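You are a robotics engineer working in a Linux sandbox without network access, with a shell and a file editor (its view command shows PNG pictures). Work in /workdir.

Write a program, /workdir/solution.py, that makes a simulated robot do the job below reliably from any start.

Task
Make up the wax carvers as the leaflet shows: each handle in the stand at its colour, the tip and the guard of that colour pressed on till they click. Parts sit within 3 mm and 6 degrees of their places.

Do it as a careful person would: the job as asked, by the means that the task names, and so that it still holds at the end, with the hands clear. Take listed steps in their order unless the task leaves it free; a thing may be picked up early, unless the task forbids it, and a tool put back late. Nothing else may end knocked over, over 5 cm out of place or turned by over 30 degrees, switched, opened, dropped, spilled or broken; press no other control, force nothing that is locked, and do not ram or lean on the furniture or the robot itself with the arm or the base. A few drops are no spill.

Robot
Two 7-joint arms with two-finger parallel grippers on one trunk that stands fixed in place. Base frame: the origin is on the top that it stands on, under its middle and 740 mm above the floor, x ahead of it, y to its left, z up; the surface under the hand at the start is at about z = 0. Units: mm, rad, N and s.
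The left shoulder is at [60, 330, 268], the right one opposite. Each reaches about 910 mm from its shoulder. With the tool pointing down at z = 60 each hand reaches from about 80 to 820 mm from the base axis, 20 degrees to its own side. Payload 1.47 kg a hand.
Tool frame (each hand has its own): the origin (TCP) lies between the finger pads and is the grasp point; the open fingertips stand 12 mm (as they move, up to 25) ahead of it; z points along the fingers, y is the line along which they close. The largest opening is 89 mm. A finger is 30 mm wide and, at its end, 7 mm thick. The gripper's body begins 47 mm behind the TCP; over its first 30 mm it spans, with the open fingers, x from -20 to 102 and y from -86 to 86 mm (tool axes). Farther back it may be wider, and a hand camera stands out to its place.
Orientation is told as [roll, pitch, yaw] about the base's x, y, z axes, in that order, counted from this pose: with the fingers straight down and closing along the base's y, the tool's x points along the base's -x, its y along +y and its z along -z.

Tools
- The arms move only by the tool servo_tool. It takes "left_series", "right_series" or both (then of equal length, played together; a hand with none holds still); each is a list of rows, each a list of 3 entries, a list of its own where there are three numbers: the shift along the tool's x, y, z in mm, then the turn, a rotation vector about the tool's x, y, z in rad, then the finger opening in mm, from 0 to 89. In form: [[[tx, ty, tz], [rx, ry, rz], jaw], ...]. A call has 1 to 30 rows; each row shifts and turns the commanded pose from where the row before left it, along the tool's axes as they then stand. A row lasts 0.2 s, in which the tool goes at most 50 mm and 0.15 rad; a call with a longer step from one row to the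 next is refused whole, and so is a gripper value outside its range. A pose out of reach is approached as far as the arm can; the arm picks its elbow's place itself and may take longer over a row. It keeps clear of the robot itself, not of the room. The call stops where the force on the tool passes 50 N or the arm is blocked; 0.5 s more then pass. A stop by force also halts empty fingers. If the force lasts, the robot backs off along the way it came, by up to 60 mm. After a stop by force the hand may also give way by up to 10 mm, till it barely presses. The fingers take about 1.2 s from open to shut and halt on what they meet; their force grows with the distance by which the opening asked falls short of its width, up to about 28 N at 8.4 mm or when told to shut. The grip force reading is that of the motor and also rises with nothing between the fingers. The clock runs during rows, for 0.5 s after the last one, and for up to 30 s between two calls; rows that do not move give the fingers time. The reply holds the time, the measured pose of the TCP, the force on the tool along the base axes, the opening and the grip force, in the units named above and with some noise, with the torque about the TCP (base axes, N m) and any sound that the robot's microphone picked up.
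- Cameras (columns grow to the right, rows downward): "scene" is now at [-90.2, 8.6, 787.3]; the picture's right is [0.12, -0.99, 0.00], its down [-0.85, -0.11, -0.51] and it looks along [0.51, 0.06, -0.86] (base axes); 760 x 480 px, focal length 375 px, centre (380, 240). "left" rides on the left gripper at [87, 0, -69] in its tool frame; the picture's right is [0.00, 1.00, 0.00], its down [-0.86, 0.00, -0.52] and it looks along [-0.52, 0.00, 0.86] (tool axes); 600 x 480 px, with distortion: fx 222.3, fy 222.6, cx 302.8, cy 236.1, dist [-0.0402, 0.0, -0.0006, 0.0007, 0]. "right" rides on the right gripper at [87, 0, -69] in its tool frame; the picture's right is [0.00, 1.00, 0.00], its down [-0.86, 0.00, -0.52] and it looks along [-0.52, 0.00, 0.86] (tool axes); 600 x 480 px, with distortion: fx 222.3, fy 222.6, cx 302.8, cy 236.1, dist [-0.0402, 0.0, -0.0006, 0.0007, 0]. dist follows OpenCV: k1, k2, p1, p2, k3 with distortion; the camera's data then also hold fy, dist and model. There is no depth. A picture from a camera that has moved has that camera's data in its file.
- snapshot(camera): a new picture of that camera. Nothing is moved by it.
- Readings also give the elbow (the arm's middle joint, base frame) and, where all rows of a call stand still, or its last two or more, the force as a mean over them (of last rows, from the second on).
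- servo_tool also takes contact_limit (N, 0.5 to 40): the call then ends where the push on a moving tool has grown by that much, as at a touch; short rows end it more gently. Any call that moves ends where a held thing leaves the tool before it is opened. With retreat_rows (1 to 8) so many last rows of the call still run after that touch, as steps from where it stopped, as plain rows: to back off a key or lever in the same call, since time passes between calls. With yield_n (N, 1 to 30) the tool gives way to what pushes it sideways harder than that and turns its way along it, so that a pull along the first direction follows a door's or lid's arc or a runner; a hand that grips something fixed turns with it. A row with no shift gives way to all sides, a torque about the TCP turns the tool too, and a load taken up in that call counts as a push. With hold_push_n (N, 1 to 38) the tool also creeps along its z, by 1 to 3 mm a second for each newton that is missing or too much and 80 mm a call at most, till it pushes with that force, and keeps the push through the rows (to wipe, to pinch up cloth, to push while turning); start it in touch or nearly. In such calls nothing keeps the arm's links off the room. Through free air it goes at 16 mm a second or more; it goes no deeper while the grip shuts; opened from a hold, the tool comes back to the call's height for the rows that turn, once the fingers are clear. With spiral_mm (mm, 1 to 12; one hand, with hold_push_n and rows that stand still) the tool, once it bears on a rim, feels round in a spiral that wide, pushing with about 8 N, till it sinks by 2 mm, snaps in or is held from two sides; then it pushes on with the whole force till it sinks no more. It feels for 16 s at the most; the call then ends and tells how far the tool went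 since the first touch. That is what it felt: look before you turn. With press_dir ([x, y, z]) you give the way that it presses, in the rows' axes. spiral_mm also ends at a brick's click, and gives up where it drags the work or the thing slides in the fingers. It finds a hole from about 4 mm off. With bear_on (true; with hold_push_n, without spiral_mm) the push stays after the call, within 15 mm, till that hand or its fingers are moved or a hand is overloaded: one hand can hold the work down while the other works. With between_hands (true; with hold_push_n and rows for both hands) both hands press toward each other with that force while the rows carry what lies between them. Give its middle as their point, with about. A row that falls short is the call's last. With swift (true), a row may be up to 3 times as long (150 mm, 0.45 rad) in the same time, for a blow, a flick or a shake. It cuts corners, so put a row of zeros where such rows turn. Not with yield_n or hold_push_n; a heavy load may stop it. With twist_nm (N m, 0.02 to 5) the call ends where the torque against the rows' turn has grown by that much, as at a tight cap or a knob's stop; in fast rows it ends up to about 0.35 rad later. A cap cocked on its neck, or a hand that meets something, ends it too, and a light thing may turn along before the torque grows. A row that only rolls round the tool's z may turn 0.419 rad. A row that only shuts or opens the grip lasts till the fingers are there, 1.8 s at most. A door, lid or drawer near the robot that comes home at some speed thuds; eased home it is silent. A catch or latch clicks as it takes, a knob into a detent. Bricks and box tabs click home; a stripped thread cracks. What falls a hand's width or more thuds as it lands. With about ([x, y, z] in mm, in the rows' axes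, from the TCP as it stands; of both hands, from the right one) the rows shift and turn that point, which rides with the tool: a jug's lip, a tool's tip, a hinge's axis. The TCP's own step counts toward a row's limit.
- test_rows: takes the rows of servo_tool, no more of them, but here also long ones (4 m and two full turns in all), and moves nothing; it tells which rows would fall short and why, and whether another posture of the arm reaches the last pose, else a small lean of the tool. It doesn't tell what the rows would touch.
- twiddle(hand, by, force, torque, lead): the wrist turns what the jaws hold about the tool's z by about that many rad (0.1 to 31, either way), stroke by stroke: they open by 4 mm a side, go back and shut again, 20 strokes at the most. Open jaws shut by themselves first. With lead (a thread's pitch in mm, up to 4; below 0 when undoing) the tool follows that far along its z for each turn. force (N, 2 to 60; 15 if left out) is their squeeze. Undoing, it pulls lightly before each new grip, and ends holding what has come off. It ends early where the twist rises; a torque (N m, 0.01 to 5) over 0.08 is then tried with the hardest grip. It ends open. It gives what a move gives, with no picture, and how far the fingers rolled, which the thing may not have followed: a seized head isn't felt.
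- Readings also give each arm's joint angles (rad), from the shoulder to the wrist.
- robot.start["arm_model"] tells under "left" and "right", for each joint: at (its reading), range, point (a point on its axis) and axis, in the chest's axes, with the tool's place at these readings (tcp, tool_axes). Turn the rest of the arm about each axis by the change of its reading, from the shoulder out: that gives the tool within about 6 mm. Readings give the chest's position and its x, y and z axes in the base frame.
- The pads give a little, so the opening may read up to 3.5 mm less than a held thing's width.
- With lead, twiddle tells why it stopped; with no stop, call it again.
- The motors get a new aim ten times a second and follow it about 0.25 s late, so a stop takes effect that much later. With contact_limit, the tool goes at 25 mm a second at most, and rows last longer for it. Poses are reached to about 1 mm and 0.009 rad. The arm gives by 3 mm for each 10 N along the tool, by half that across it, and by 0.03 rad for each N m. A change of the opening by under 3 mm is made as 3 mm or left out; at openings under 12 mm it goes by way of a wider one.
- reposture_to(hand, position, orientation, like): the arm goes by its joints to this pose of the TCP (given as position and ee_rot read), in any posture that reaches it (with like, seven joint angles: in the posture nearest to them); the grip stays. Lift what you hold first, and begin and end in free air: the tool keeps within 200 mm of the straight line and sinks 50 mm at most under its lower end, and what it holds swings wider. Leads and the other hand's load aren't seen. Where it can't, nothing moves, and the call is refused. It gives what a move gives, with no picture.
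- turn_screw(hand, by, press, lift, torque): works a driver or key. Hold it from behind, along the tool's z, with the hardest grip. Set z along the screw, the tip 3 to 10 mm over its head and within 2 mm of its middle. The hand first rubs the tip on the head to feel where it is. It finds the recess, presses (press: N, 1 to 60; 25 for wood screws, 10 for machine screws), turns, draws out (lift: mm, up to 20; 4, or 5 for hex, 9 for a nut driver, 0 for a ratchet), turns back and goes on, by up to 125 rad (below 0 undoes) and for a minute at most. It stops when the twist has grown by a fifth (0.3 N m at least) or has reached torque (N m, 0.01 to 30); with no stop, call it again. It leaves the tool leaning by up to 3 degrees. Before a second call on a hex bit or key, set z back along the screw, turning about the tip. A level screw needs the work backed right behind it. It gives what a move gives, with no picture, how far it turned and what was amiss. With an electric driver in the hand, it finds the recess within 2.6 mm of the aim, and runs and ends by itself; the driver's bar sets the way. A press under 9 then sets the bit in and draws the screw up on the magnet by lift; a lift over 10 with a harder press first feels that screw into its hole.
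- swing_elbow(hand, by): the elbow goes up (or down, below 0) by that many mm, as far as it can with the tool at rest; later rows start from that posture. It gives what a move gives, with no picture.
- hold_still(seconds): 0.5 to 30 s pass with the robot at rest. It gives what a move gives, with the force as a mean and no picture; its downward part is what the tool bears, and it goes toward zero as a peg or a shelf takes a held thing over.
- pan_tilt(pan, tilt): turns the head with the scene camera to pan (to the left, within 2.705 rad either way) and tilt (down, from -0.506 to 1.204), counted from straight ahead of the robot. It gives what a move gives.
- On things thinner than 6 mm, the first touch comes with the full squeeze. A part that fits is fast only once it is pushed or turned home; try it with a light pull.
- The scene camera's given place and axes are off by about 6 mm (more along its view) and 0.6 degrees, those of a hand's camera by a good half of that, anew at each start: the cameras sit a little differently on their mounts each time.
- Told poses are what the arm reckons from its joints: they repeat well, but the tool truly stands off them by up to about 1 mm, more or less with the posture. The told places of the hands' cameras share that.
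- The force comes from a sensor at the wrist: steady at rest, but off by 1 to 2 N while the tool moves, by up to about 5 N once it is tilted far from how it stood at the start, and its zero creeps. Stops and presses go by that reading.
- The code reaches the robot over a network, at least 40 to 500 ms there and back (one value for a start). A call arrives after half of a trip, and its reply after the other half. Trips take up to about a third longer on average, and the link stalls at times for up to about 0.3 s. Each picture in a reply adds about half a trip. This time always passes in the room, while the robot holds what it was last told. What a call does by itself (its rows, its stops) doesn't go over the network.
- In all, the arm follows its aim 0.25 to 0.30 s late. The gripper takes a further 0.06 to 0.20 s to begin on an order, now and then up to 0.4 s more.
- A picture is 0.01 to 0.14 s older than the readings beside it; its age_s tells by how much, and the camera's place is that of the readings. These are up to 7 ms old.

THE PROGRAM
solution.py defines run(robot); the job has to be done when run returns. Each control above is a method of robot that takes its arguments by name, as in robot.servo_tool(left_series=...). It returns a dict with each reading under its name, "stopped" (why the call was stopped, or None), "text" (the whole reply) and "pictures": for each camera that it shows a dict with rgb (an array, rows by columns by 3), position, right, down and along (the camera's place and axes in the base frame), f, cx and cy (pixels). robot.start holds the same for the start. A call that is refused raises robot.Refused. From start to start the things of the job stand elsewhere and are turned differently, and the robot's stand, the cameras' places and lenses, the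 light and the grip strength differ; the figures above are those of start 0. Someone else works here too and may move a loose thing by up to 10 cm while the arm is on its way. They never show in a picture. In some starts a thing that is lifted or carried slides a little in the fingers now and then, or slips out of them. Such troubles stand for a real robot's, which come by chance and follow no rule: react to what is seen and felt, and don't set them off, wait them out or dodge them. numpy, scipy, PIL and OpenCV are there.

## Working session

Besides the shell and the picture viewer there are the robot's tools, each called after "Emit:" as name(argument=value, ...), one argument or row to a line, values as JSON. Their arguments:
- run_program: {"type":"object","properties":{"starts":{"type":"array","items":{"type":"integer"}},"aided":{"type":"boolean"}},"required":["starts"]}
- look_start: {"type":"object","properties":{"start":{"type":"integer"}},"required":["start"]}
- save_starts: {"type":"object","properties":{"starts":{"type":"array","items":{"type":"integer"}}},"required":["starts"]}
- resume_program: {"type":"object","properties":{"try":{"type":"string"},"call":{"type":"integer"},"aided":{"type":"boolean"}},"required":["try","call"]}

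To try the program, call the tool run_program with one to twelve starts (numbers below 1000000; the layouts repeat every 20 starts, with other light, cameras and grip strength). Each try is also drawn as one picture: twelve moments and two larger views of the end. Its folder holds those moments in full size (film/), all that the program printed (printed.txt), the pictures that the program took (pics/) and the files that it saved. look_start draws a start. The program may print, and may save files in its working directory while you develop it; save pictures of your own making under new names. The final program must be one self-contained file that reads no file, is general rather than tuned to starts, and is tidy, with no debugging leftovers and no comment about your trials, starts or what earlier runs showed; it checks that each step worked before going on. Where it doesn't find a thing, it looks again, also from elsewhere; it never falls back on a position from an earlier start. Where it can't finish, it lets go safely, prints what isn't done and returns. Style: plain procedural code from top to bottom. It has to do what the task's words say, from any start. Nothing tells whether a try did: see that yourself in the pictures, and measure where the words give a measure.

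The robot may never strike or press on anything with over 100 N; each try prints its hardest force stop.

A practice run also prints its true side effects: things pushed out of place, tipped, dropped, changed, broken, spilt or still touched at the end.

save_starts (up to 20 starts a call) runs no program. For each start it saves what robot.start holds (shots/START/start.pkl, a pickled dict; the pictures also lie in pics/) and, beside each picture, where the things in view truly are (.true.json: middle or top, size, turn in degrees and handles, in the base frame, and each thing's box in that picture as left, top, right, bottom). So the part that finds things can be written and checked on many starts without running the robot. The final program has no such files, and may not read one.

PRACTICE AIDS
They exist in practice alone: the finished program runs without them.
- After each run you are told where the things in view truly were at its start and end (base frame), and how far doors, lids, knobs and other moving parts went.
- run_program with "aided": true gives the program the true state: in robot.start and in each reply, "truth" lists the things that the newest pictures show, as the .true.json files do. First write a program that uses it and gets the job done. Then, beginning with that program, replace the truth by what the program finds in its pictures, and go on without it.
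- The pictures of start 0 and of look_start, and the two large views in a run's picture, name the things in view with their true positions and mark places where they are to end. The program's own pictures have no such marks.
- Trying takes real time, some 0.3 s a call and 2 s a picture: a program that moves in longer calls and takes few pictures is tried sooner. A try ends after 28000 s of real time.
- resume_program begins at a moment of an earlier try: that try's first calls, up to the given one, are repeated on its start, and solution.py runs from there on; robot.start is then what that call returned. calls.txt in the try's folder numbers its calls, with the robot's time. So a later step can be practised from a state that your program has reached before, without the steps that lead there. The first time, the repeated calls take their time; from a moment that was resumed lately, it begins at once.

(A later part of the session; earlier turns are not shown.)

```bash
cd /workdir && cat src/85_work.py src/90_run.py
```

```text
# ---------------------------------------------------------------- handling the parts

def held_pose(part):
    position, axes = measured_pose(part["hand"])
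    return position + axes @ part["grip"][0], axes @ part["grip"][1]


def note_grip(part, hand, grip):
    part.update(hand=hand, grip=grip)
    arms[hand]["load"] = part_balls(dict(part, foot=grip[0], axis=grip[1]))


def note_release(part):
    """Notes that a part has left the hand, where the hand had it."""
    part["foot"], part["axis"] = held_pose(part)
    arms[part.pop("hand")]["load"] = NO_BALLS


def is_held(part):
    return "hand" in part and link["reply"][part["hand"] + "_width"] > WIDTH[part["kind"]] - 5


def check_held(part):
    if not is_held(part):
        raise RuntimeError("it slipped from the fingers")


def fit_held(part, views):
    """Measures how a held part sits between the pads, where it can only slide and turn along them."""
    check_held(part)
    position, axes = measured_pose(part["hand"])
    foot, axis = held_pose(part)
    pinch = foot + axis * ((position + 12 * axes[:, 2] - foot) @ axis)

    def fitted(guess, shift, tilt):
        return refine(guess, views, [shift * axes[:, 0], shift * axes[:, 2], 0.4 * axes[:, 1]], [tilt * axes[:, 1]], pinch)
    guess = dict(part, foot=foot, axis=axis, trust=0.5)
    fits = [fitted(guess, 1.5, 0.03)] + [fitted(fitted(guess, 5, tilt), 1.5, 0.03) for tilt in (0.03, 0.3)[:len(views)]]
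    fit = max(fits, key=lambda fit: fit["match"] - 0.003 * np.linalg.norm(fit["foot"] - foot))
    note_grip(part, part["hand"], (axes.T @ (fit["foot"] - position), axes.T @ fit["axis"]))
    return fit


def follow_slide(part, view):
    """Measures in the holding hand's own picture how a hanging part has shifted in the fingers. Returns whether that explains the picture."""
    check_held(part)
    (foot, axis), axes = held_pose(part), measured_pose(part["hand"])[1]
    ways = np.array([part["grip"][1], np.cross(part["grip"][1], Y), Y])
    asides, doubt = (np.arange(-3.5, 3.6, 0.5), 0.012) if part["kind"] == "tip" else ([0], 0.004)
    shifts = np.stack(np.meshgrid(np.arange(-20, 6.1, 0.5), asides, [-0.4, 0.4]), -1).reshape(-1, 3)
    matches = outline_match(view, dict(part, trust=0.5), foot + shifts @ ways @ axes.T, np.tile(axis, (len(shifts), 1)), 1.2)
    shift = shifts[np.argmax(matches - doubt * np.abs(np.maximum(shifts[:, 0], -4)) - 0.008 * np.abs(shifts[:, 1]))] * [1, 1, 0]
    link["dbg"] = (*shift[:2], matches.max())
    note_grip(part, part["hand"], (part["grip"][0] + shift @ ways, part["grip"][1]))
    return matches.max() > 0.42 and shift[0] < 6


def steer(hand, pose, **options):
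    """Glides so that the measured pose, not the commanded one, becomes the one given."""
    (aim, aim_axes), (position, axes) = arms[hand]["aim"], measured_pose(hand)
    return glide(hand, pose[0] + aim - position, pose[1] @ axes.T @ aim_axes, **options)


def pick_up(part, first):
    """Looks closely at a part, takes it and lifts it. Returns what can follow."""
    views = look_twice(middle_of(part), 160, first)
    if len(views) < 2:
        raise RuntimeError("no hand gets a close look at it")
    refresh(part, views)
    if "foot" not in part:
        raise RuntimeError("it is no longer where it was")
    plan = plan_pick(part)
    if plan is None:
        raise RuntimeError("there is no room to take it")
    _, hand, use, grip, jaw, toward = plan
    park(OTHER[hand])
    set_jaw(hand, jaw)
    pose = pose_for(grip, part["foot"], part["axis"], toward)
    if not travel(hand, [drawn_back(pose), pose]):
        raise RuntimeError("there is no clear way to it")
    fit = refine(part, [snap(hand)], [1.5 * X, 1.5 * Y], [] if is_end_on(grip) else [0.03 * Z])
    if fit["match"] < 0.7 * LEAST_MATCH:
        forget(part)
        raise RuntimeError("it is no longer where it was")
    part.update(fit)
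    pose = pose_for(grip, part["foot"], part["axis"], toward)
    steer(hand, drawn_back(pose, 50))
    if not steer(hand, drawn_back(pose, 8), contact_limit=7):
        steer(hand, pose, step=2.5, contact_limit=6)
    short = np.linalg.norm(measured_pose(hand)[0] - pose[0])
    if short > 3.5:
        raise RuntimeError("the fingers met something on the way to it")
    width = set_jaw(hand, 0)
    if abs(width + 1 - (63 if jaw > 63 else WIDTH[part["kind"]])) > 3.5:
        set_jaw(hand, jaw)
        raise RuntimeError("the fingers didn't get hold of it")
    note_grip(part, hand, (grip[0] + Z * ((pose[0] - measured_pose(hand)[0]) @ pose[1][:, 2]), grip[1]))
    glide(hand, arms[hand]["aim"][0] + 25 * Z, step=8)
    glide(hand, arms[hand]["aim"][0] + 45 * Z)
    check_held(part)
    return use


def set_down(part):
    """Puts a held part down on a free piece of the table, in reach of both hands."""
    hand, (foot, axis) = part["hand"], part["grip"]
    middle = foot + axis * SHAPES[part["kind"]][-1][1] / 2
    places = level_grid((340, 0), (200, 420), 0, 20).reshape(-1, 3)
    room = np.minimum(gap_to_solids(specks(places + 4 * Z), [solid for solid in solids() if solid is not world["solids"]["table"]]),
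                      gap_to_balls(specks(places), np.vstack([NO_BALLS, *map(part_balls, resting_parts())])))
    reach = np.array([np.linalg.norm((places - arms[each]["points"][0])[:, :2], axis=1) for each in HANDS]).min(0)
    cost = np.maximum(75 - room, 0) + np.maximum(270 - reach, 0) / 3 + np.linalg.norm(places - arms[hand]["aim"][0], axis=1) / 25
    balls = np.vstack([finger_balls(link["reply"][hand + "_width"]), part_balls(dict(part, foot=foot, axis=axis))])
    for place in places[np.argsort(cost)][:25]:
        for swing in (0, 0.8, -0.8):
            toward = heading(outward(hand, place) + swing)
            axes = pose_for(part["grip"], place, Z, toward)[1] if is_end_on(part["grip"]) else pose_for(part["grip"], place, toward, Z)[1]
            axes = axes if axes[:, 0] @ toward > -0.3 else turn(np.pi * Z) @ axes
            position = (place - axes @ middle) * [1, 1, 0] - (balls[:, :3] @ axes[2] - balls[:, 3]).min() * Z
            pose = (position, axes)
            if thing_gap(placed(PALM, *pose)) > 8 and travel(hand, [raised(pose, 60), pose]):
                if not steer(hand, raised(pose, 14), step=5, contact_limit=5):
                    steer(hand, raised(pose, -2), step=2, contact_limit=3)
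                note_release(part)
                set_jaw(hand, min(link["reply"][hand + "_width"] + 12, 89))
                glide(hand, drawn_back(arms[hand]["aim"], 60)[0], step=20)
                return
    raise RuntimeError("there is no room to put it down")


def is_reversed(part, views):
    """Whether a held yellow handle has its socket, which tells its ends apart for sure, at the end taken for its foot."""
    if (part["kind"], part["colour"]) != ("handle", "yellow"):
        return False
    foot, axis = held_pose(part)
    seen = [[find_socket(view, end, axis) is not None for view in views if unit(view["position"] - end) @ facing > 0.3 and in_picture(view, end, 20)]
            for end, facing in ((foot, -axis), (foot + 97 * axis, axis))]
    return not any(seen[1]) and (any(seen[0]) or len(seen[1]) > 0)


def hand_over(part):
    """Holds a part out, and the other hand takes it end on. Returns False if it sits so in the fingers that this can't be done."""
    giver, taker = part["hand"], OTHER[part["hand"]]
    for _ in range(3):
        park(taker)
        meeting = plan_meeting(giver, part, part["grip"])
        if meeting is None:
            return False
        angles, grip, jaw, toward = meeting
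        if not go_to_posture(giver, angles):
            raise RuntimeError("there is no clear way to the other hand")
        check_held(part)
        set_jaw(taker, jaw)
        planned = pose_for(grip, *held_pose(part), toward)
        if not go_to_posture(taker, plan_posture(taker, [drawn_back(planned), planned], other=bulk(giver, posture(giver)))):
            raise RuntimeError("the other hand has no clear way to it")
        views = [snap(giver), snap(taker)]
        fit_held(part, views)
        if is_reversed(part, views):
            note_grip(part, giver, (part["grip"][0] + 97 * part["grip"][1], -part["grip"][1]))
            continue
        pose = pose_for(grip, *held_pose(part), toward)
        if np.linalg.norm(turn_between(planned[1], pose[1])) < 0.25:
            break
    else:
        return False
    holding = placed(finger_balls(WIDTH[part["kind"]]), *measured_pose(giver))
    shy = next((shy for shy in range(13) if gap_to_balls(placed(finger_balls(jaw), *drawn_back(pose, shy)), holding) > 1), None)
    if shy is None or part["kind"] == "tip" and shy > 3:
        return False
    pose = drawn_back(pose, shy)
    steer(taker, drawn_back(pose, 48))
    steer(taker, pose, contact_limit=6)
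    if np.linalg.norm(measured_pose(taker)[0] - pose[0]) > 6 or abs(set_jaw(taker, 0) + 1 - WIDTH[part["kind"]]) > 3.5:
        set_jaw(taker, jaw)
        glide(taker, drawn_back(pose)[0])
        raise RuntimeError("the other hand didn't get hold of it")
    foot, axis = held_pose(part)
    position, axes = measured_pose(taker)
    arms[giver]["load"] = NO_BALLS
    note_grip(part, taker, (axes.T @ (foot - position) * [1, 0, 1], unit(axes.T @ axis * [1, 0, 1])))
    set_jaw(giver, WIDTH[part["kind"]] + 16)
    glide(giver, drawn_back(arms[giver]["aim"], 50)[0], step=20)
    check_held(part)
    return True


def upright_at(part, place, z, toward):
    """The tool's pose that has a held part upright over a place, with its foot at z."""
    return pose_for(part["grip"], place * [1, 1, 0] + z * Z, Z, toward)


def foot_height(part):
    return held_pose(part)[0][2]


def lower_in(part, toward):
    """Lowers a handle into its hole or a guard over its tip, feeling round where it meets an edge. Returns whether it got in."""
    hand, kind, hole = part["hand"], part["kind"], hole_of(part["hand"], part)
    inside = SEAT[kind] + (6 if kind == "handle" else 8)
    steer(hand, upright_at(part, hole, RIM[kind] + 7, toward), step=8)
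    if not steer(hand, upright_at(part, hole, RIM[kind] - 5, toward), step=1.5, contact_limit=5):
        steer(hand, upright_at(part, hole, SEAT[kind] + 3, toward), step=3, contact_limit=6)
    if foot_height(part) > inside:
        check_held(part)
        command("servo_tool", **{hand + "_series": [[[0, 0, 0], [0, 0, 0], 0.0]] * 5}, hold_push_n=10, press_dir=(-part["grip"][1]).tolist(), spiral_mm=5)
        arms[hand]["aim"] = measured_pose(hand)
    check_held(part)
    return SEAT[kind] - 7 < foot_height(part) < inside


def socket_under(tip, toward):
    """Holds a tip above its handle and looks for the socket. Returns its place, or None if the handle has come up with the tip."""
    hand, top = tip["hand"], hole_of(tip["hand"], tip) + RIM["tip"] * Z
    steer(hand, upright_at(tip, held_pose(tip)[0] if foot_height(tip) < RIM["tip"] else top, RIM["tip"] + 20, toward), step=6)
    return find_socket(snap(hand), top, Z)


def tap_in(tip, toward):
    """Tries a tip's foot at and round the place where its socket is seen; sliding would drag the handle along. Returns whether it got in."""
    hand, middle, seen = tip["hand"], hole_of(tip["hand"], tip), False
    for along, aside in ((0, 0), (1.3, 0), (-1.3, 0), (0.6, 1.1), (-0.6, -1.1), (2.6, 0), (-2.6, 0), (-0.6, 1.1), (0.6, -1.1)):
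        socket = socket_under(tip, toward)
        stuck, seen = seen and socket is None, socket is not None
        if not stuck:
            place = (socket if seen else middle) + along * toward + aside * np.cross(Z, toward)
        steer(hand, upright_at(tip, place, RIM["tip"] + 4, toward), step=4, contact_limit=10)
        touched = steer(hand, upright_at(tip, place, SEAT["tip"] - 4, toward), step=1, contact_limit=7)
        check_held(tip)
        if link["clicked"] or not touched or stuck or foot_height(tip) < RIM["tip"] - 2.5:
            return link["clicked"] or bool(touched)
    return False


def press_home(hand):
    """Pushes down a little further each time until a click is heard, the push is at its limit or the part only slides. Then eases off."""
    aim, start, rest = arms[hand]["aim"][0], measured_pose(hand)[0], link["reply"][hand + "_ft_force"][2]
    for depth in np.arange(2.5, 35.1, 2.5):
        if link["clicked"] or link["reply"][hand + "_ft_force"][2] - rest > 36 or (start - measured_pose(hand)[0])[2] > 8:
            break
        glide(hand, aim - depth * Z)
    if arms[hand]["aim"][0][2] < aim[2]:
        glide(hand, aim - (start - measured_pose(hand)[0]) * Z, step=8)


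def stays_in(tip, toward):
    """After a push without a click: lifts a tip to see whether it is in its socket, and if so lowers it again."""
    place = held_pose(tip)[0]
    if socket_under(tip, toward) is not None:
        return False
    return bool(steer(tip["hand"], upright_at(tip, place, SEAT["tip"] - 8, toward), step=2, contact_limit=8))


def press_on_top(hand, part, toward):
    """Presses a guard by its dome or a tip by its collar with the fingertips, for they slide between the pads under a hard push."""
    height, wide, narrow = {"guard": (63, 0, 0), "tip": (25, OPENINGS["tip"][0], 6)}[part["kind"]]
    top = hole_of(hand, part) + (SEAT[part["kind"]] + height) * Z
    set_jaw(hand, wide)
    for pitch in (0, 12, -12, 25, -25):
        pose = pose_for(grip_at(pitch, 0, 25, 11.5 * np.sign(pitch)), top, Z, toward)
        if travel(hand, [raised(pose, 45), pose]):
            steer(hand, raised(pose, 12), step=5, contact_limit=5)
            set_jaw(hand, narrow)
            if steer(hand, raised(pose, -5), step=1.5, contact_limit=5):
                press_home(hand)
            set_jaw(hand, wide)
            steer(hand, raised(pose, 50), step=15)
            return


def set_in(part):
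    """Brings a part that is held end on over its place, sets it in and lets go. Returns False if its grip doesn't allow that."""
    hand, watcher, kind = part["hand"], OTHER[part["hand"]], part["kind"]
    toward = plan_setting(hand, part, part["grip"])
    if toward is None:
        return False
    hole, above = hole_of(hand, part), RIM[kind] + 22
    poses = [upright_at(part, hole, z, toward) for z in (above, SEAT[kind])]
    if not travel(hand, poses):
        park(watcher)
        if not travel(hand, poses):
            raise RuntimeError("there is no clear way to the stand")
    link["clicked"], watching = False, False
    for attempt in range(4):
        if attempt or not follow_slide(part, snap(hand)):
            watching = watching or watch(watcher, [hole + above * Z], toward)
            fit_held(part, [snap(each) for each in (hand, watcher)[:1 + watching]])
        if not is_end_on(part["grip"]) or plan_posture(hand, [upright_at(part, hole, z, toward) for z in (above, SEAT[kind])]) is None:
            return False
        steer(hand, upright_at(part, hole, above, toward), step=10)
        if tap_in(part, toward) if kind == "tip" else lower_in(part, toward):
            if kind != "handle":
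                press_home(hand)
            if kind != "tip" or link["clicked"] or attempt or stays_in(part, toward):
                break
        glide(hand, measured_pose(hand)[0] + (above - foot_height(part)) * Z, step=10)
    else:
        raise RuntimeError("it doesn't go in")
    sure = link["clicked"] and abs(foot_height(part) - SEAT[kind]) < 7
    note_release(part)
    part.update(foot=hole + SEAT[kind] * Z, axis=Z)
    set_jaw(hand, OPENINGS[kind][0])
    glide(hand, arms[hand]["aim"][0] + 65 * Z, step=15)
    if not sure:
        check_seat(hand, part, toward)
    part["home"] = True
    if watching:
        park(hand)
    return True


def check_seat(hand, part, toward):
    """Presses on a part that has given no click, and looks whether it stands in its place."""
    for _ in range(3):
        if part["kind"] != "handle" and not link["clicked"]:
            press_on_top(hand, part, toward)
    view = snap(hand)
    if not (part["kind"] == "handle" and shows_socket(part, [view])) and not is_seen(part, [view] + look_twice(middle_of(part), 200, hand)):
        forget(part)
        raise RuntimeError("it isn't to be seen in its place")
    part["silent"] = part["kind"] != "handle" and not link["clicked"]


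# ---------------------------------------------------------------- the job

MOST_TRIES = 5


def name_of(part):
    return f"the {part['colour']} {part['kind']}"


def recover():
    """After a setback: notes what has left the fingers, and draws each hand back from whatever it is close to."""
    command("hold_still", seconds=1.0)
    for part in world["parts"].values():
        if "hand" in part and not is_held(part):
            note_release(part)
            forget(part)
    for hand in sorted(HANDS, key=lambda hand: len(arms[hand]["load"])):
        pose, other = arms[hand]["aim"], OTHER[hand]
        balls = hand_balls(hand, pose)
        if not len(arms[hand]["load"]) and arms[hand]["jaw"] < 30:
            set_jaw(hand, max(link["reply"][hand + "_width"] + 6, 22))
        if min(thing_gap(balls), gap_to_balls(balls, hand_balls(other, arms[other]["aim"]))) < 20:
            glide(hand, (raised(pose, 60) if len(arms[hand]["load"]) else drawn_back(pose, 60))[0], contact_limit=15)


def next_part(kind):
    """The part of a kind to take on next, and the hand for it: one that is held, else the least tried and then the easiest."""
    under = {"tip": "handle", "guard": "tip"}.get(kind)
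    waiting = [part for part in world["parts"].values() if part["kind"] == kind and not part["home"] and part["tries"] < MOST_TRIES
               and (under is None or world["parts"][under, part["colour"]]["home"])]
    for part in waiting:
        if "hand" in part:
            return part, part["hand"]
    if any("foot" not in part for part in waiting):
        look_for_lost()
        for part in waiting:
            part["tries"] += "foot" not in part
    plans = []
    for part in sorted(waiting, key=lambda part: part["tries"]):
        plan = plan_pick(part) if "foot" in part else None
        plans.append((plan[0] + 3 * part["tries"], part, plan[1]) if plan else (100 + part["tries"], part, None))
        if plans[-1][0] < 4:
            break
    return min(plans, key=lambda plan: plan[0], default=(0, None, None))[1:]


def take_on(part, hand):
    """One try at bringing a part from where it is to its place. A part that can't go on as it is held is put down instead."""
    if "hand" in part:
        use = "move" if part["tries"] % 3 == 0 else "set" if is_end_on(part["grip"]) else "move" if abs(part["grip"][1][1]) > 0.5 else "pass"
    elif "foot" in part:
        use = pick_up(part, hand)
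    else:
        raise RuntimeError("it is nowhere to be seen")
    if use == "move" or use == "pass" and not hand_over(part) or not set_in(part):
        park(OTHER[part["hand"]])
        set_down(part)


def fit_all(kind):
    while True:
        part, hand = next_part(kind)
        if part is None:
            return
        part["tries"] += 1
        try:
            take_on(part, hand)
        except (RuntimeError, link["robot"].Refused) as trouble:
            print(f"setback with {name_of(part)}: {trouble}")
            recover()
            if "hand" in part and part["tries"] >= MOST_TRIES:
                set_down(part)


def inspect():
    """Looks at the uppermost part of each carver; one that isn't seen in its place, also from near by, counts as not done."""
    views = look_twice(world["stand"]["middle"] + 60 * Z, 240)
    for colour in COLOURS:
        for part in (world["parts"][kind, colour] for kind in ("guard", "tip", "handle")):
            if part["home"] and (is_seen(part, views) or is_seen(part, views + look_twice(middle_of(part), 180))):
                break
            if part["home"]:
                forget(part)


def leave():
    """Puts down what is still held and takes both hands clear."""
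    for step in [recover] + [lambda part=part: "hand" in part and set_down(part) for part in world["parts"].values()] + [lambda hand=hand: park(hand) for hand in HANDS * 2]:
        try:
            step()
        except (RuntimeError, link["robot"].Refused) as trouble:
            print(f"while clearing away: {trouble}")


def run(robot):
    link.update(robot=robot, reply=robot.start, clicked=False)
    world.update(parts={(kind, colour): {"kind": kind, "colour": colour, "home": False, "tries": 0} for kind in SHAPES for colour in COLOURS},
                 boards={}, solids={"table": np.array([[0, 0, 1, 0.0]])}, casts={}, mounts={})
    for hand in HANDS:
        read_arm_model(hand)
        arms[hand].update(aim=measured_pose(hand), jaw=89.0)
    try:
        survey()
        for _ in range(2):
            for kind in SHAPES:
                fit_all(kind)
            inspect()
            if all(part["home"] for part in world["parts"].values()):
                break
    except (RuntimeError, robot.Refused) as trouble:
        print(f"had to stop: {trouble}")
    leave()
    left = [name_of(part) + " (in place, but it gave no click)" * part["home"] for part in world["parts"].values() if not part["home"] or part.get("silent")]
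    print("not done: " + ", ".join(left) if left else "all five carvers are made up")
```

```bash
cd /workdir && cat src/80_look.py dev/trace.py dev/build.sh dev/sum.sh; dev/build.sh; wc -l solution.py
```

```text
# ---------------------------------------------------------------- looking round

def look_twice(place, distance, first=None):
    """Two slanting views of a place from different sides, by the hand named or the nearer one, else by the other."""
    first = first or ("left" if place[1] > 0 else "right")
    views = []
    for hand in (first, OTHER[first]):
        park(OTHER[hand])
        for swing in (0.8, -0.8):
            view = look_at(hand, place, distance, swing, -0.25)
            if view and all(np.linalg.norm(view["position"] - other["position"]) > 50 for other in views):
                views.append(view)
            if len(views) == 2:
                return views
    return views


def look_over(hand, places):
    """Views of the table from high up; the places are given for the left hand and mirrored for the right."""
    park(OTHER[hand])
    views = [look_at(hand, np.array([x, y if hand == "left" else -y, 0.0]), 330, 0, 0.25) for x, y in places]
    return [view for view in views if view]


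def lost_parts():
    return [part for kind in ("handle", "guard", "tip") for part in world["parts"].values()
            if part["kind"] == kind and "foot" not in part and "hand" not in part]


def find_parts(parts, views, middle=(320, 0), reach=(360, 620)):
    """Looks for these parts in the views and notes the ones found."""
    places = colour_spots(views, {part["colour"] for part in parts}, middle, reach)
    for part in parts:
        part.update(search(part, views, places[part["colour"]]) or {})


def forget(part):
    """Notes that a part's place is no longer known."""
    part["last"] = part.pop("foot", part.get("last"))
    part["home"] = False


def look_for_lost():
    """Looks for the parts whose places aren't known: round where they last were, then over the whole table."""
    views = []
    for part in lost_parts():
        if part.get("last") is not None and "foot" not in part:
            views += look_twice(part["last"] * [1, 1, 0], 280)
            find_boards(views, [kind for kind, board in world["boards"].items() if has_moved(board, views)], part["last"], 280)
            find_parts(lost_parts(), views, part["last"], 220)
    for places in (((330, 190), (300, 400), (330, 0)), ((150, 140), (480, 330), (460, 120), (200, 520))):
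        for hand in HANDS[::-1]:
            if lost_parts():
                views += look_over(hand, places)
                park(hand)
                find_parts(lost_parts(), views + [snap("scene")])


def has_moved(board, views):
    """Whether the views show the bare table where a board was."""
    points = board["foot"] + np.outer(np.linspace(-80, 80, 9), board["axis"])[None] + 6 * Z
    return max([sample(view, share(view, "table"), points).sum() for view in views], default=0) > 2.5


def is_bare(part, views):
    """Whether a view shows the table or wood where a part's paint should be."""
    middle = middle_of(part)[None, None]
    return any(sample(view, share(view, "table") + share(view, "wood") - share(view, part["colour"]), middle)[0, 0] > 0.6 for view in views)


def refresh(part, views):
    """Fits a part and the things round it anew to close views. What has been moved is looked for near by."""
    place = middle_of(part)
    for kind, board in list(world["boards"].items()):
        if has_moved(board, views):
            find_boards(views, [kind], board["foot"], 240)
        elif gap_to_solids(specks(place), board_solids(board)) < 70:
            fit = refine(board, views, [2 * X, 2 * Y], [0.015 * Z])
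            if fit["match"] > match_of(board, views) + 0.02:
                world["boards"][kind] = fit
    gone = []
    for other in resting_parts():
        if not other["home"] and np.linalg.norm(middle_of(other) - place) < 110:
            fit = settle(refine(other, views, 2.5 * np.eye(3), 0.05 * across(other["axis"])), views)
            if fit["match"] > LEAST_MATCH:
                other.update(right_way_round(fit, views) if other["kind"] == "tip" else fit)
            elif other is part or is_bare(other, views):
                forget(other)
                gone.append(other)
    if gone:
        find_parts(gone, views, place, 200)


def survey():
    """Finds the room, the cameras' true places, the stand with its colours, the boards and the parts."""
    head = develop("scene", link["robot"].start["pictures"]["scene"])
    for pan, tilt in ((0.0, 1.05), (0.15, 0.95), (-0.15, 1.15), (None, None)):
        if find_room(head):
            break
        if pan is None:
            raise RuntimeError("the stand isn't in sight")
        command("pan_tilt", pan=pan, tilt=tilt)
        head = snap("scene")
    world["solids"]["things not yet found"] = np.array([[0, 0, 1, 55.0]])
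    for hand in HANDS:
        park(hand)
    head, views, of_stand = snap("scene"), [], []
    for hand in HANDS:
        park(OTHER[hand])
        of_stand += calibrate(hand)
        views += look_over(hand, ((330, 190), (300, 390)))
    read_dots(of_stand)
    fit = fit_mount([head], stand_known=True)
    if fit is not None:
        world["mounts"]["scene"] = fit[3:]
        head = remounted(head, fit[3:])
        find_walls(head)
    views += of_stand + [head]
    find_boards(views, BOARDS, (300, 0), (330, 600))
    tell_boards_apart(views)
    for board in sorted(world["boards"].values(), key=lambda board: board["foot"][1]):
        views += look_twice(board["foot"] + 20 * Z, 200)
    del world["solids"]["things not yet found"]
    find_parts(lost_parts(), views)
    look_for_lost()


def watch(hand, places, blind):
    """Brings a hand's camera to see two places from a side that is well off the blind heading. Returns whether it could."""
    place, other = np.mean(places, axis=0), OTHER[hand]
    hiding = placed(np.vstack([PALM, finger_balls(16)]), *arms[other]["aim"])
    hiding = np.vstack([hiding] + [part_balls(part) for part in resting_parts() if np.linalg.norm((part["foot"] - place)[:2]) > 20])
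    working = np.vstack([bulk(other, posture(other)) + [0, 0, rise, 0] for rise in (0, 35, -50)])
    own_side, ways = outward(hand, place) + np.pi, []
    for angle in own_side + np.radians(np.arange(-90, 91, 15)):
        for rise in np.radians([18, 28, 42]):
            sight = -np.cos(rise) * heading(angle) - np.sin(rise) * Z
            for distance in (175, 210, 250):
                cost = 4 * (heading(angle) @ blind) ** 2 + rise + distance / 80 + 0.3 * (angle - own_side) ** 2
                ways += [(cost + extra, sight, distance, up) for extra, up in ((0, Z), (0.2, np.cross(Z, sight)), (0.2, np.cross(sight, Z)), (0.3, -Z))]
    for _, sight, distance, up in sorted(ways, key=lambda way: way[0])[:250]:
        eye, axes = place - distance * sight, frame(up, sight) @ frame(X, CAMERA_AIM).T
        pose = (eye - axes @ CAMERA_AT, axes)
        balls = hand_balls(hand, pose)
        if min(gap_to_balls(beads(eye, end, 2, 4), hiding) for end in places) > 0 and gap_to_balls(balls, hiding) > 25 and thing_gap(balls) > 20:
            if go_to_posture(hand, plan_posture(hand, [pose], other=working, least=18)):
                return True
    return False


def shows_socket(handle, views):
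    return any(find_socket(view, handle["foot"] + 97 * Z, Z) is not None for view in views)


def is_seen(part, views):
    """Whether a part is seen where it should stand in the stand, which hides much of a handle and changes its colour."""
    fit = refine(dict(part, trust=0.5), views, [1.5 * X, 1.5 * Y, Z], [0.01 * X, 0.01 * Y], tries=64) if views else part
    match = max((match_of(dict(fit, trust=0.0), [view]) for view in views), default=0)
    link["dbg"] = [match]
    return match > 0.15 or shows_socket(part, views) if part["kind"] == "handle" else match > 0.3


# ================================================================ development trace (not part of the final program)
import pickle, time, traceback
np.set_printoptions(precision=1, suppress=True, linewidth=220)
_NAMES = dict(red='ball', brown='needle', yellow='loop', blue='hook', purple='spoon')
_LOG = open('log.txt', 'w'); _KEEP = []; _TRUTH = []
def _say(*a):
    print(f"[{link['reply']['clock']:.0f}]", *a, file=_LOG, flush=True)
_command = command
def command(name, **a):
    try:
        r = _command(name, **a)
    except link['robot'].Refused as e:
        _say('   REFUSED', name, a.get('hand'), np.array(a.get('like', [0])).round(2).tolist(), 'from', posture(a['hand']).round(2).tolist() if 'hand' in a else '', str(e)[:90]); raise
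    if name == 'snapshot':
        _TRUTH[:] = r.get('truth', []); link['pic'] = (a['camera'], r['pictures'][a['camera']])
    else:
        h = a.get('hand') or ('left' if 'left_series' in a else 'right')
        extra = [l[:170] for l in r['text'].split('\n') if l.strip() and not any(k in l for k in ('_joint angles', 'joints allow', 'elbow:', 'chest', 'head pan', 'ee_rot', '_position', '_ft_', '_width', '_grip_force', 'clock', 'mean force'))]
        extra = [l.split('; the commanded')[0].replace('the force on the tool changed by as much as was asked', 'contact') for l in extra]
        if 'pushes' in link: link['pushes'].append((round(r[h + '_position'][2], 1), round(r[h + '_ft_force'][2])))
        if extra and extra != ['heard: snap'] or 'hold_push_n' in a:
            _say('   ', name[:5], h, {k: v for k, v in a.items() if k in ('contact_limit', 'hold_push_n', 'spiral_mm')}, np.array(r[h + '_position']), 'F', np.array(r[h + '_ft_force']), 'w', r[h + '_width'], ' | '.join(extra))
    return r
_develop = develop
def develop(camera, picture):
    return dict(_develop(camera, picture), raw=picture, truth=list(_TRUTH))
def _err(p, views):
    L = dict(handle=97, tip=50 if p['colour'] == 'red' else 54, guard=63)[p['kind']]; c = p['foot'] + p['axis'] * L / 2
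    T = [t for v in views for t in v['truth'] if t['name'] == dict(handle=_NAMES[p['colour']] + ' carver handle', tip=_NAMES[p['colour']] + ' tip', guard='tip guard')[p['kind']]]
    if not T: return ''
    t = min(T, key=lambda t: np.linalg.norm(c - t['centre']))
    return f"err {c - t['centre']} tilt {np.degrees(np.arccos(np.clip(p['axis'][2], -1, 1))):.1f}/{t['tilt']}"
def _keep(tag, part, views):
    _KEEP.append(dict(tag=tag, part=dict(part), clock=link['reply']['clock'], reply={k: v for k, v in link['reply'].items() if k not in ('pictures', 'truth')},
                      holes={h: arms[h].get('holes') for h in HANDS}, views=[dict(cam=v['camera'], pic=dict(v['raw'], rgb=cv2.imencode('.png', v['raw']['rgb'])[1]), truth=v['truth']) for v in views]))
def _wrap(name, before=None, after=None):
    f = globals()[name]
    def g(*a, **k):
        if before: before(*a, **k)
        try:
            r = f(*a, **k)
        except RuntimeError as e:
            _say('  !!', name, e); raise
        if after: after(r, *a, **k)
        return r
    globals()[name] = g
def _g(grip): return f"foot {grip[0]} pitch {np.degrees(np.arctan2(grip[1][0], -grip[1][2])):.1f}"
def _take(p, h):
    _say('==', name_of(p), 'try', p['tries'], h)
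    if link['reply']['clock'] > 2200: raise ValueError('too long')
_wrap('take_on', _take)
_wrap('refresh', lambda p, v: _keep('refresh', p, v), lambda r, p, v: _say(' refresh', *((p['foot'], p['axis'].round(2).tolist(), round(p['match'], 2), _err(p, v)) if 'foot' in p else ['lost'])))
_wrap('pick_up', None, lambda r, p, f: _say(' picked', p['hand'], r, _g(p['grip']), 'w', link['reply'][p['hand'] + '_width']))
_wrap('fit_held', lambda p, v: (_keep('held', p, v), link.update(was=p['grip'])), lambda r, p, v: _say(' held', p['hand'], _g(link['was']), '->', _g(p['grip']), round(r['match'], 2), _err(r, v)))
_wrap('follow_slide', lambda p, v: _keep('slide', p, [v]), lambda r, p, v: _say(' slide', p['hand'], r, np.array(link['dbg']).round(2).tolist(), _g(p['grip']), _err(dict(p, foot=held_pose(p)[0], axis=held_pose(p)[1]), [v])))
_wrap('is_seen', lambda p, v: _keep('seen', p, v), lambda r, p, v: _say(' seen', name_of(p), r, np.array(link['dbg'], float).round(2).tolist()))
_wrap('find_socket', None, lambda r, v, t, a: _say(' socket', None if r is None else r - t))
for _n in ('lower_in', 'tap_in'):
    _wrap(_n, None, lambda r, p, t: _say(' lowered', r, 'foot', held_pose(p)[0] - hole_of(p['hand'], p), 'click', link['clicked']))
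_wrap('press_home', lambda h: link.update(pushes=[]), lambda r, h: _say(' pressed', link['clicked'], link.pop('pushes')))
_wrap('stays_in', None, lambda r, *a: _say(' stays in', r, link['clicked']))
_wrap('hand_over', None, lambda r, p: _say(' handed', r, measured_pose(p['hand'])[0]))
_wrap('set_down', None, lambda r, p: _say(' set down', p['foot']))
_wrap('press_on_top', None, lambda r, *a: _say(' pressed on top', link['clicked']))
_wrap('set_in', None, lambda r, p: _say(' set in', r))
_wrap('watch', None, lambda r, h, pl, b: _say(' watch', h, r, measured_pose(h)[0] - np.mean(pl, axis=0)))
_wrap('look_for_lost', lambda: lost_parts() and _say(' LOST', [name_of(p) for p in lost_parts()]))
_wrap('survey', None, lambda r: _say('surveyed', world['stand']['middle'], {k: round(float(b['match']), 2) for k, b in world['boards'].items()}, [round(float(p.get('match', 0)), 2) for p in world['parts'].values()]))
_run = run
def run(robot):
    t0 = time.process_time()
    try:
        _run(robot)
    except Exception:
        _say(traceback.format_exc()); raise
    finally:
        _say('cpu', time.process_time() - t0)
        pickle.dump(dict(keep=_KEEP, start=robot.start, world=world), open('data.pkl', 'wb'))
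#!/bin/bash
cd /workdir
if [ "$1" = final ]; then cat src/*.py > solution.py; else cat src/*.py dev/trace.py $1 > solution.py; fi
python3 -c "import ast;ast.parse(open('solution.py').read())"; wc -l solution.py
#!/bin/bash
# usage: sum.sh RUN  -> the unusual lines of each start's log
cd /workdir
for d in $(ls -d runs/$1_start* | sort -t t -k3 -n); do echo "--- $d $(tail -1 $d/log.txt)"; grep -E "try [2-9]|!! take_on|LOST|lost|False$|lowered False|pressed False|stays|set down|on top|watch|seen.*False|Error|short|reach|thud|left the" $d/log.txt | grep -v "lowered True" | cut -c1-${2:-170} | head -${3:-25}; done
1844 solution.py
1844 solution.py
```

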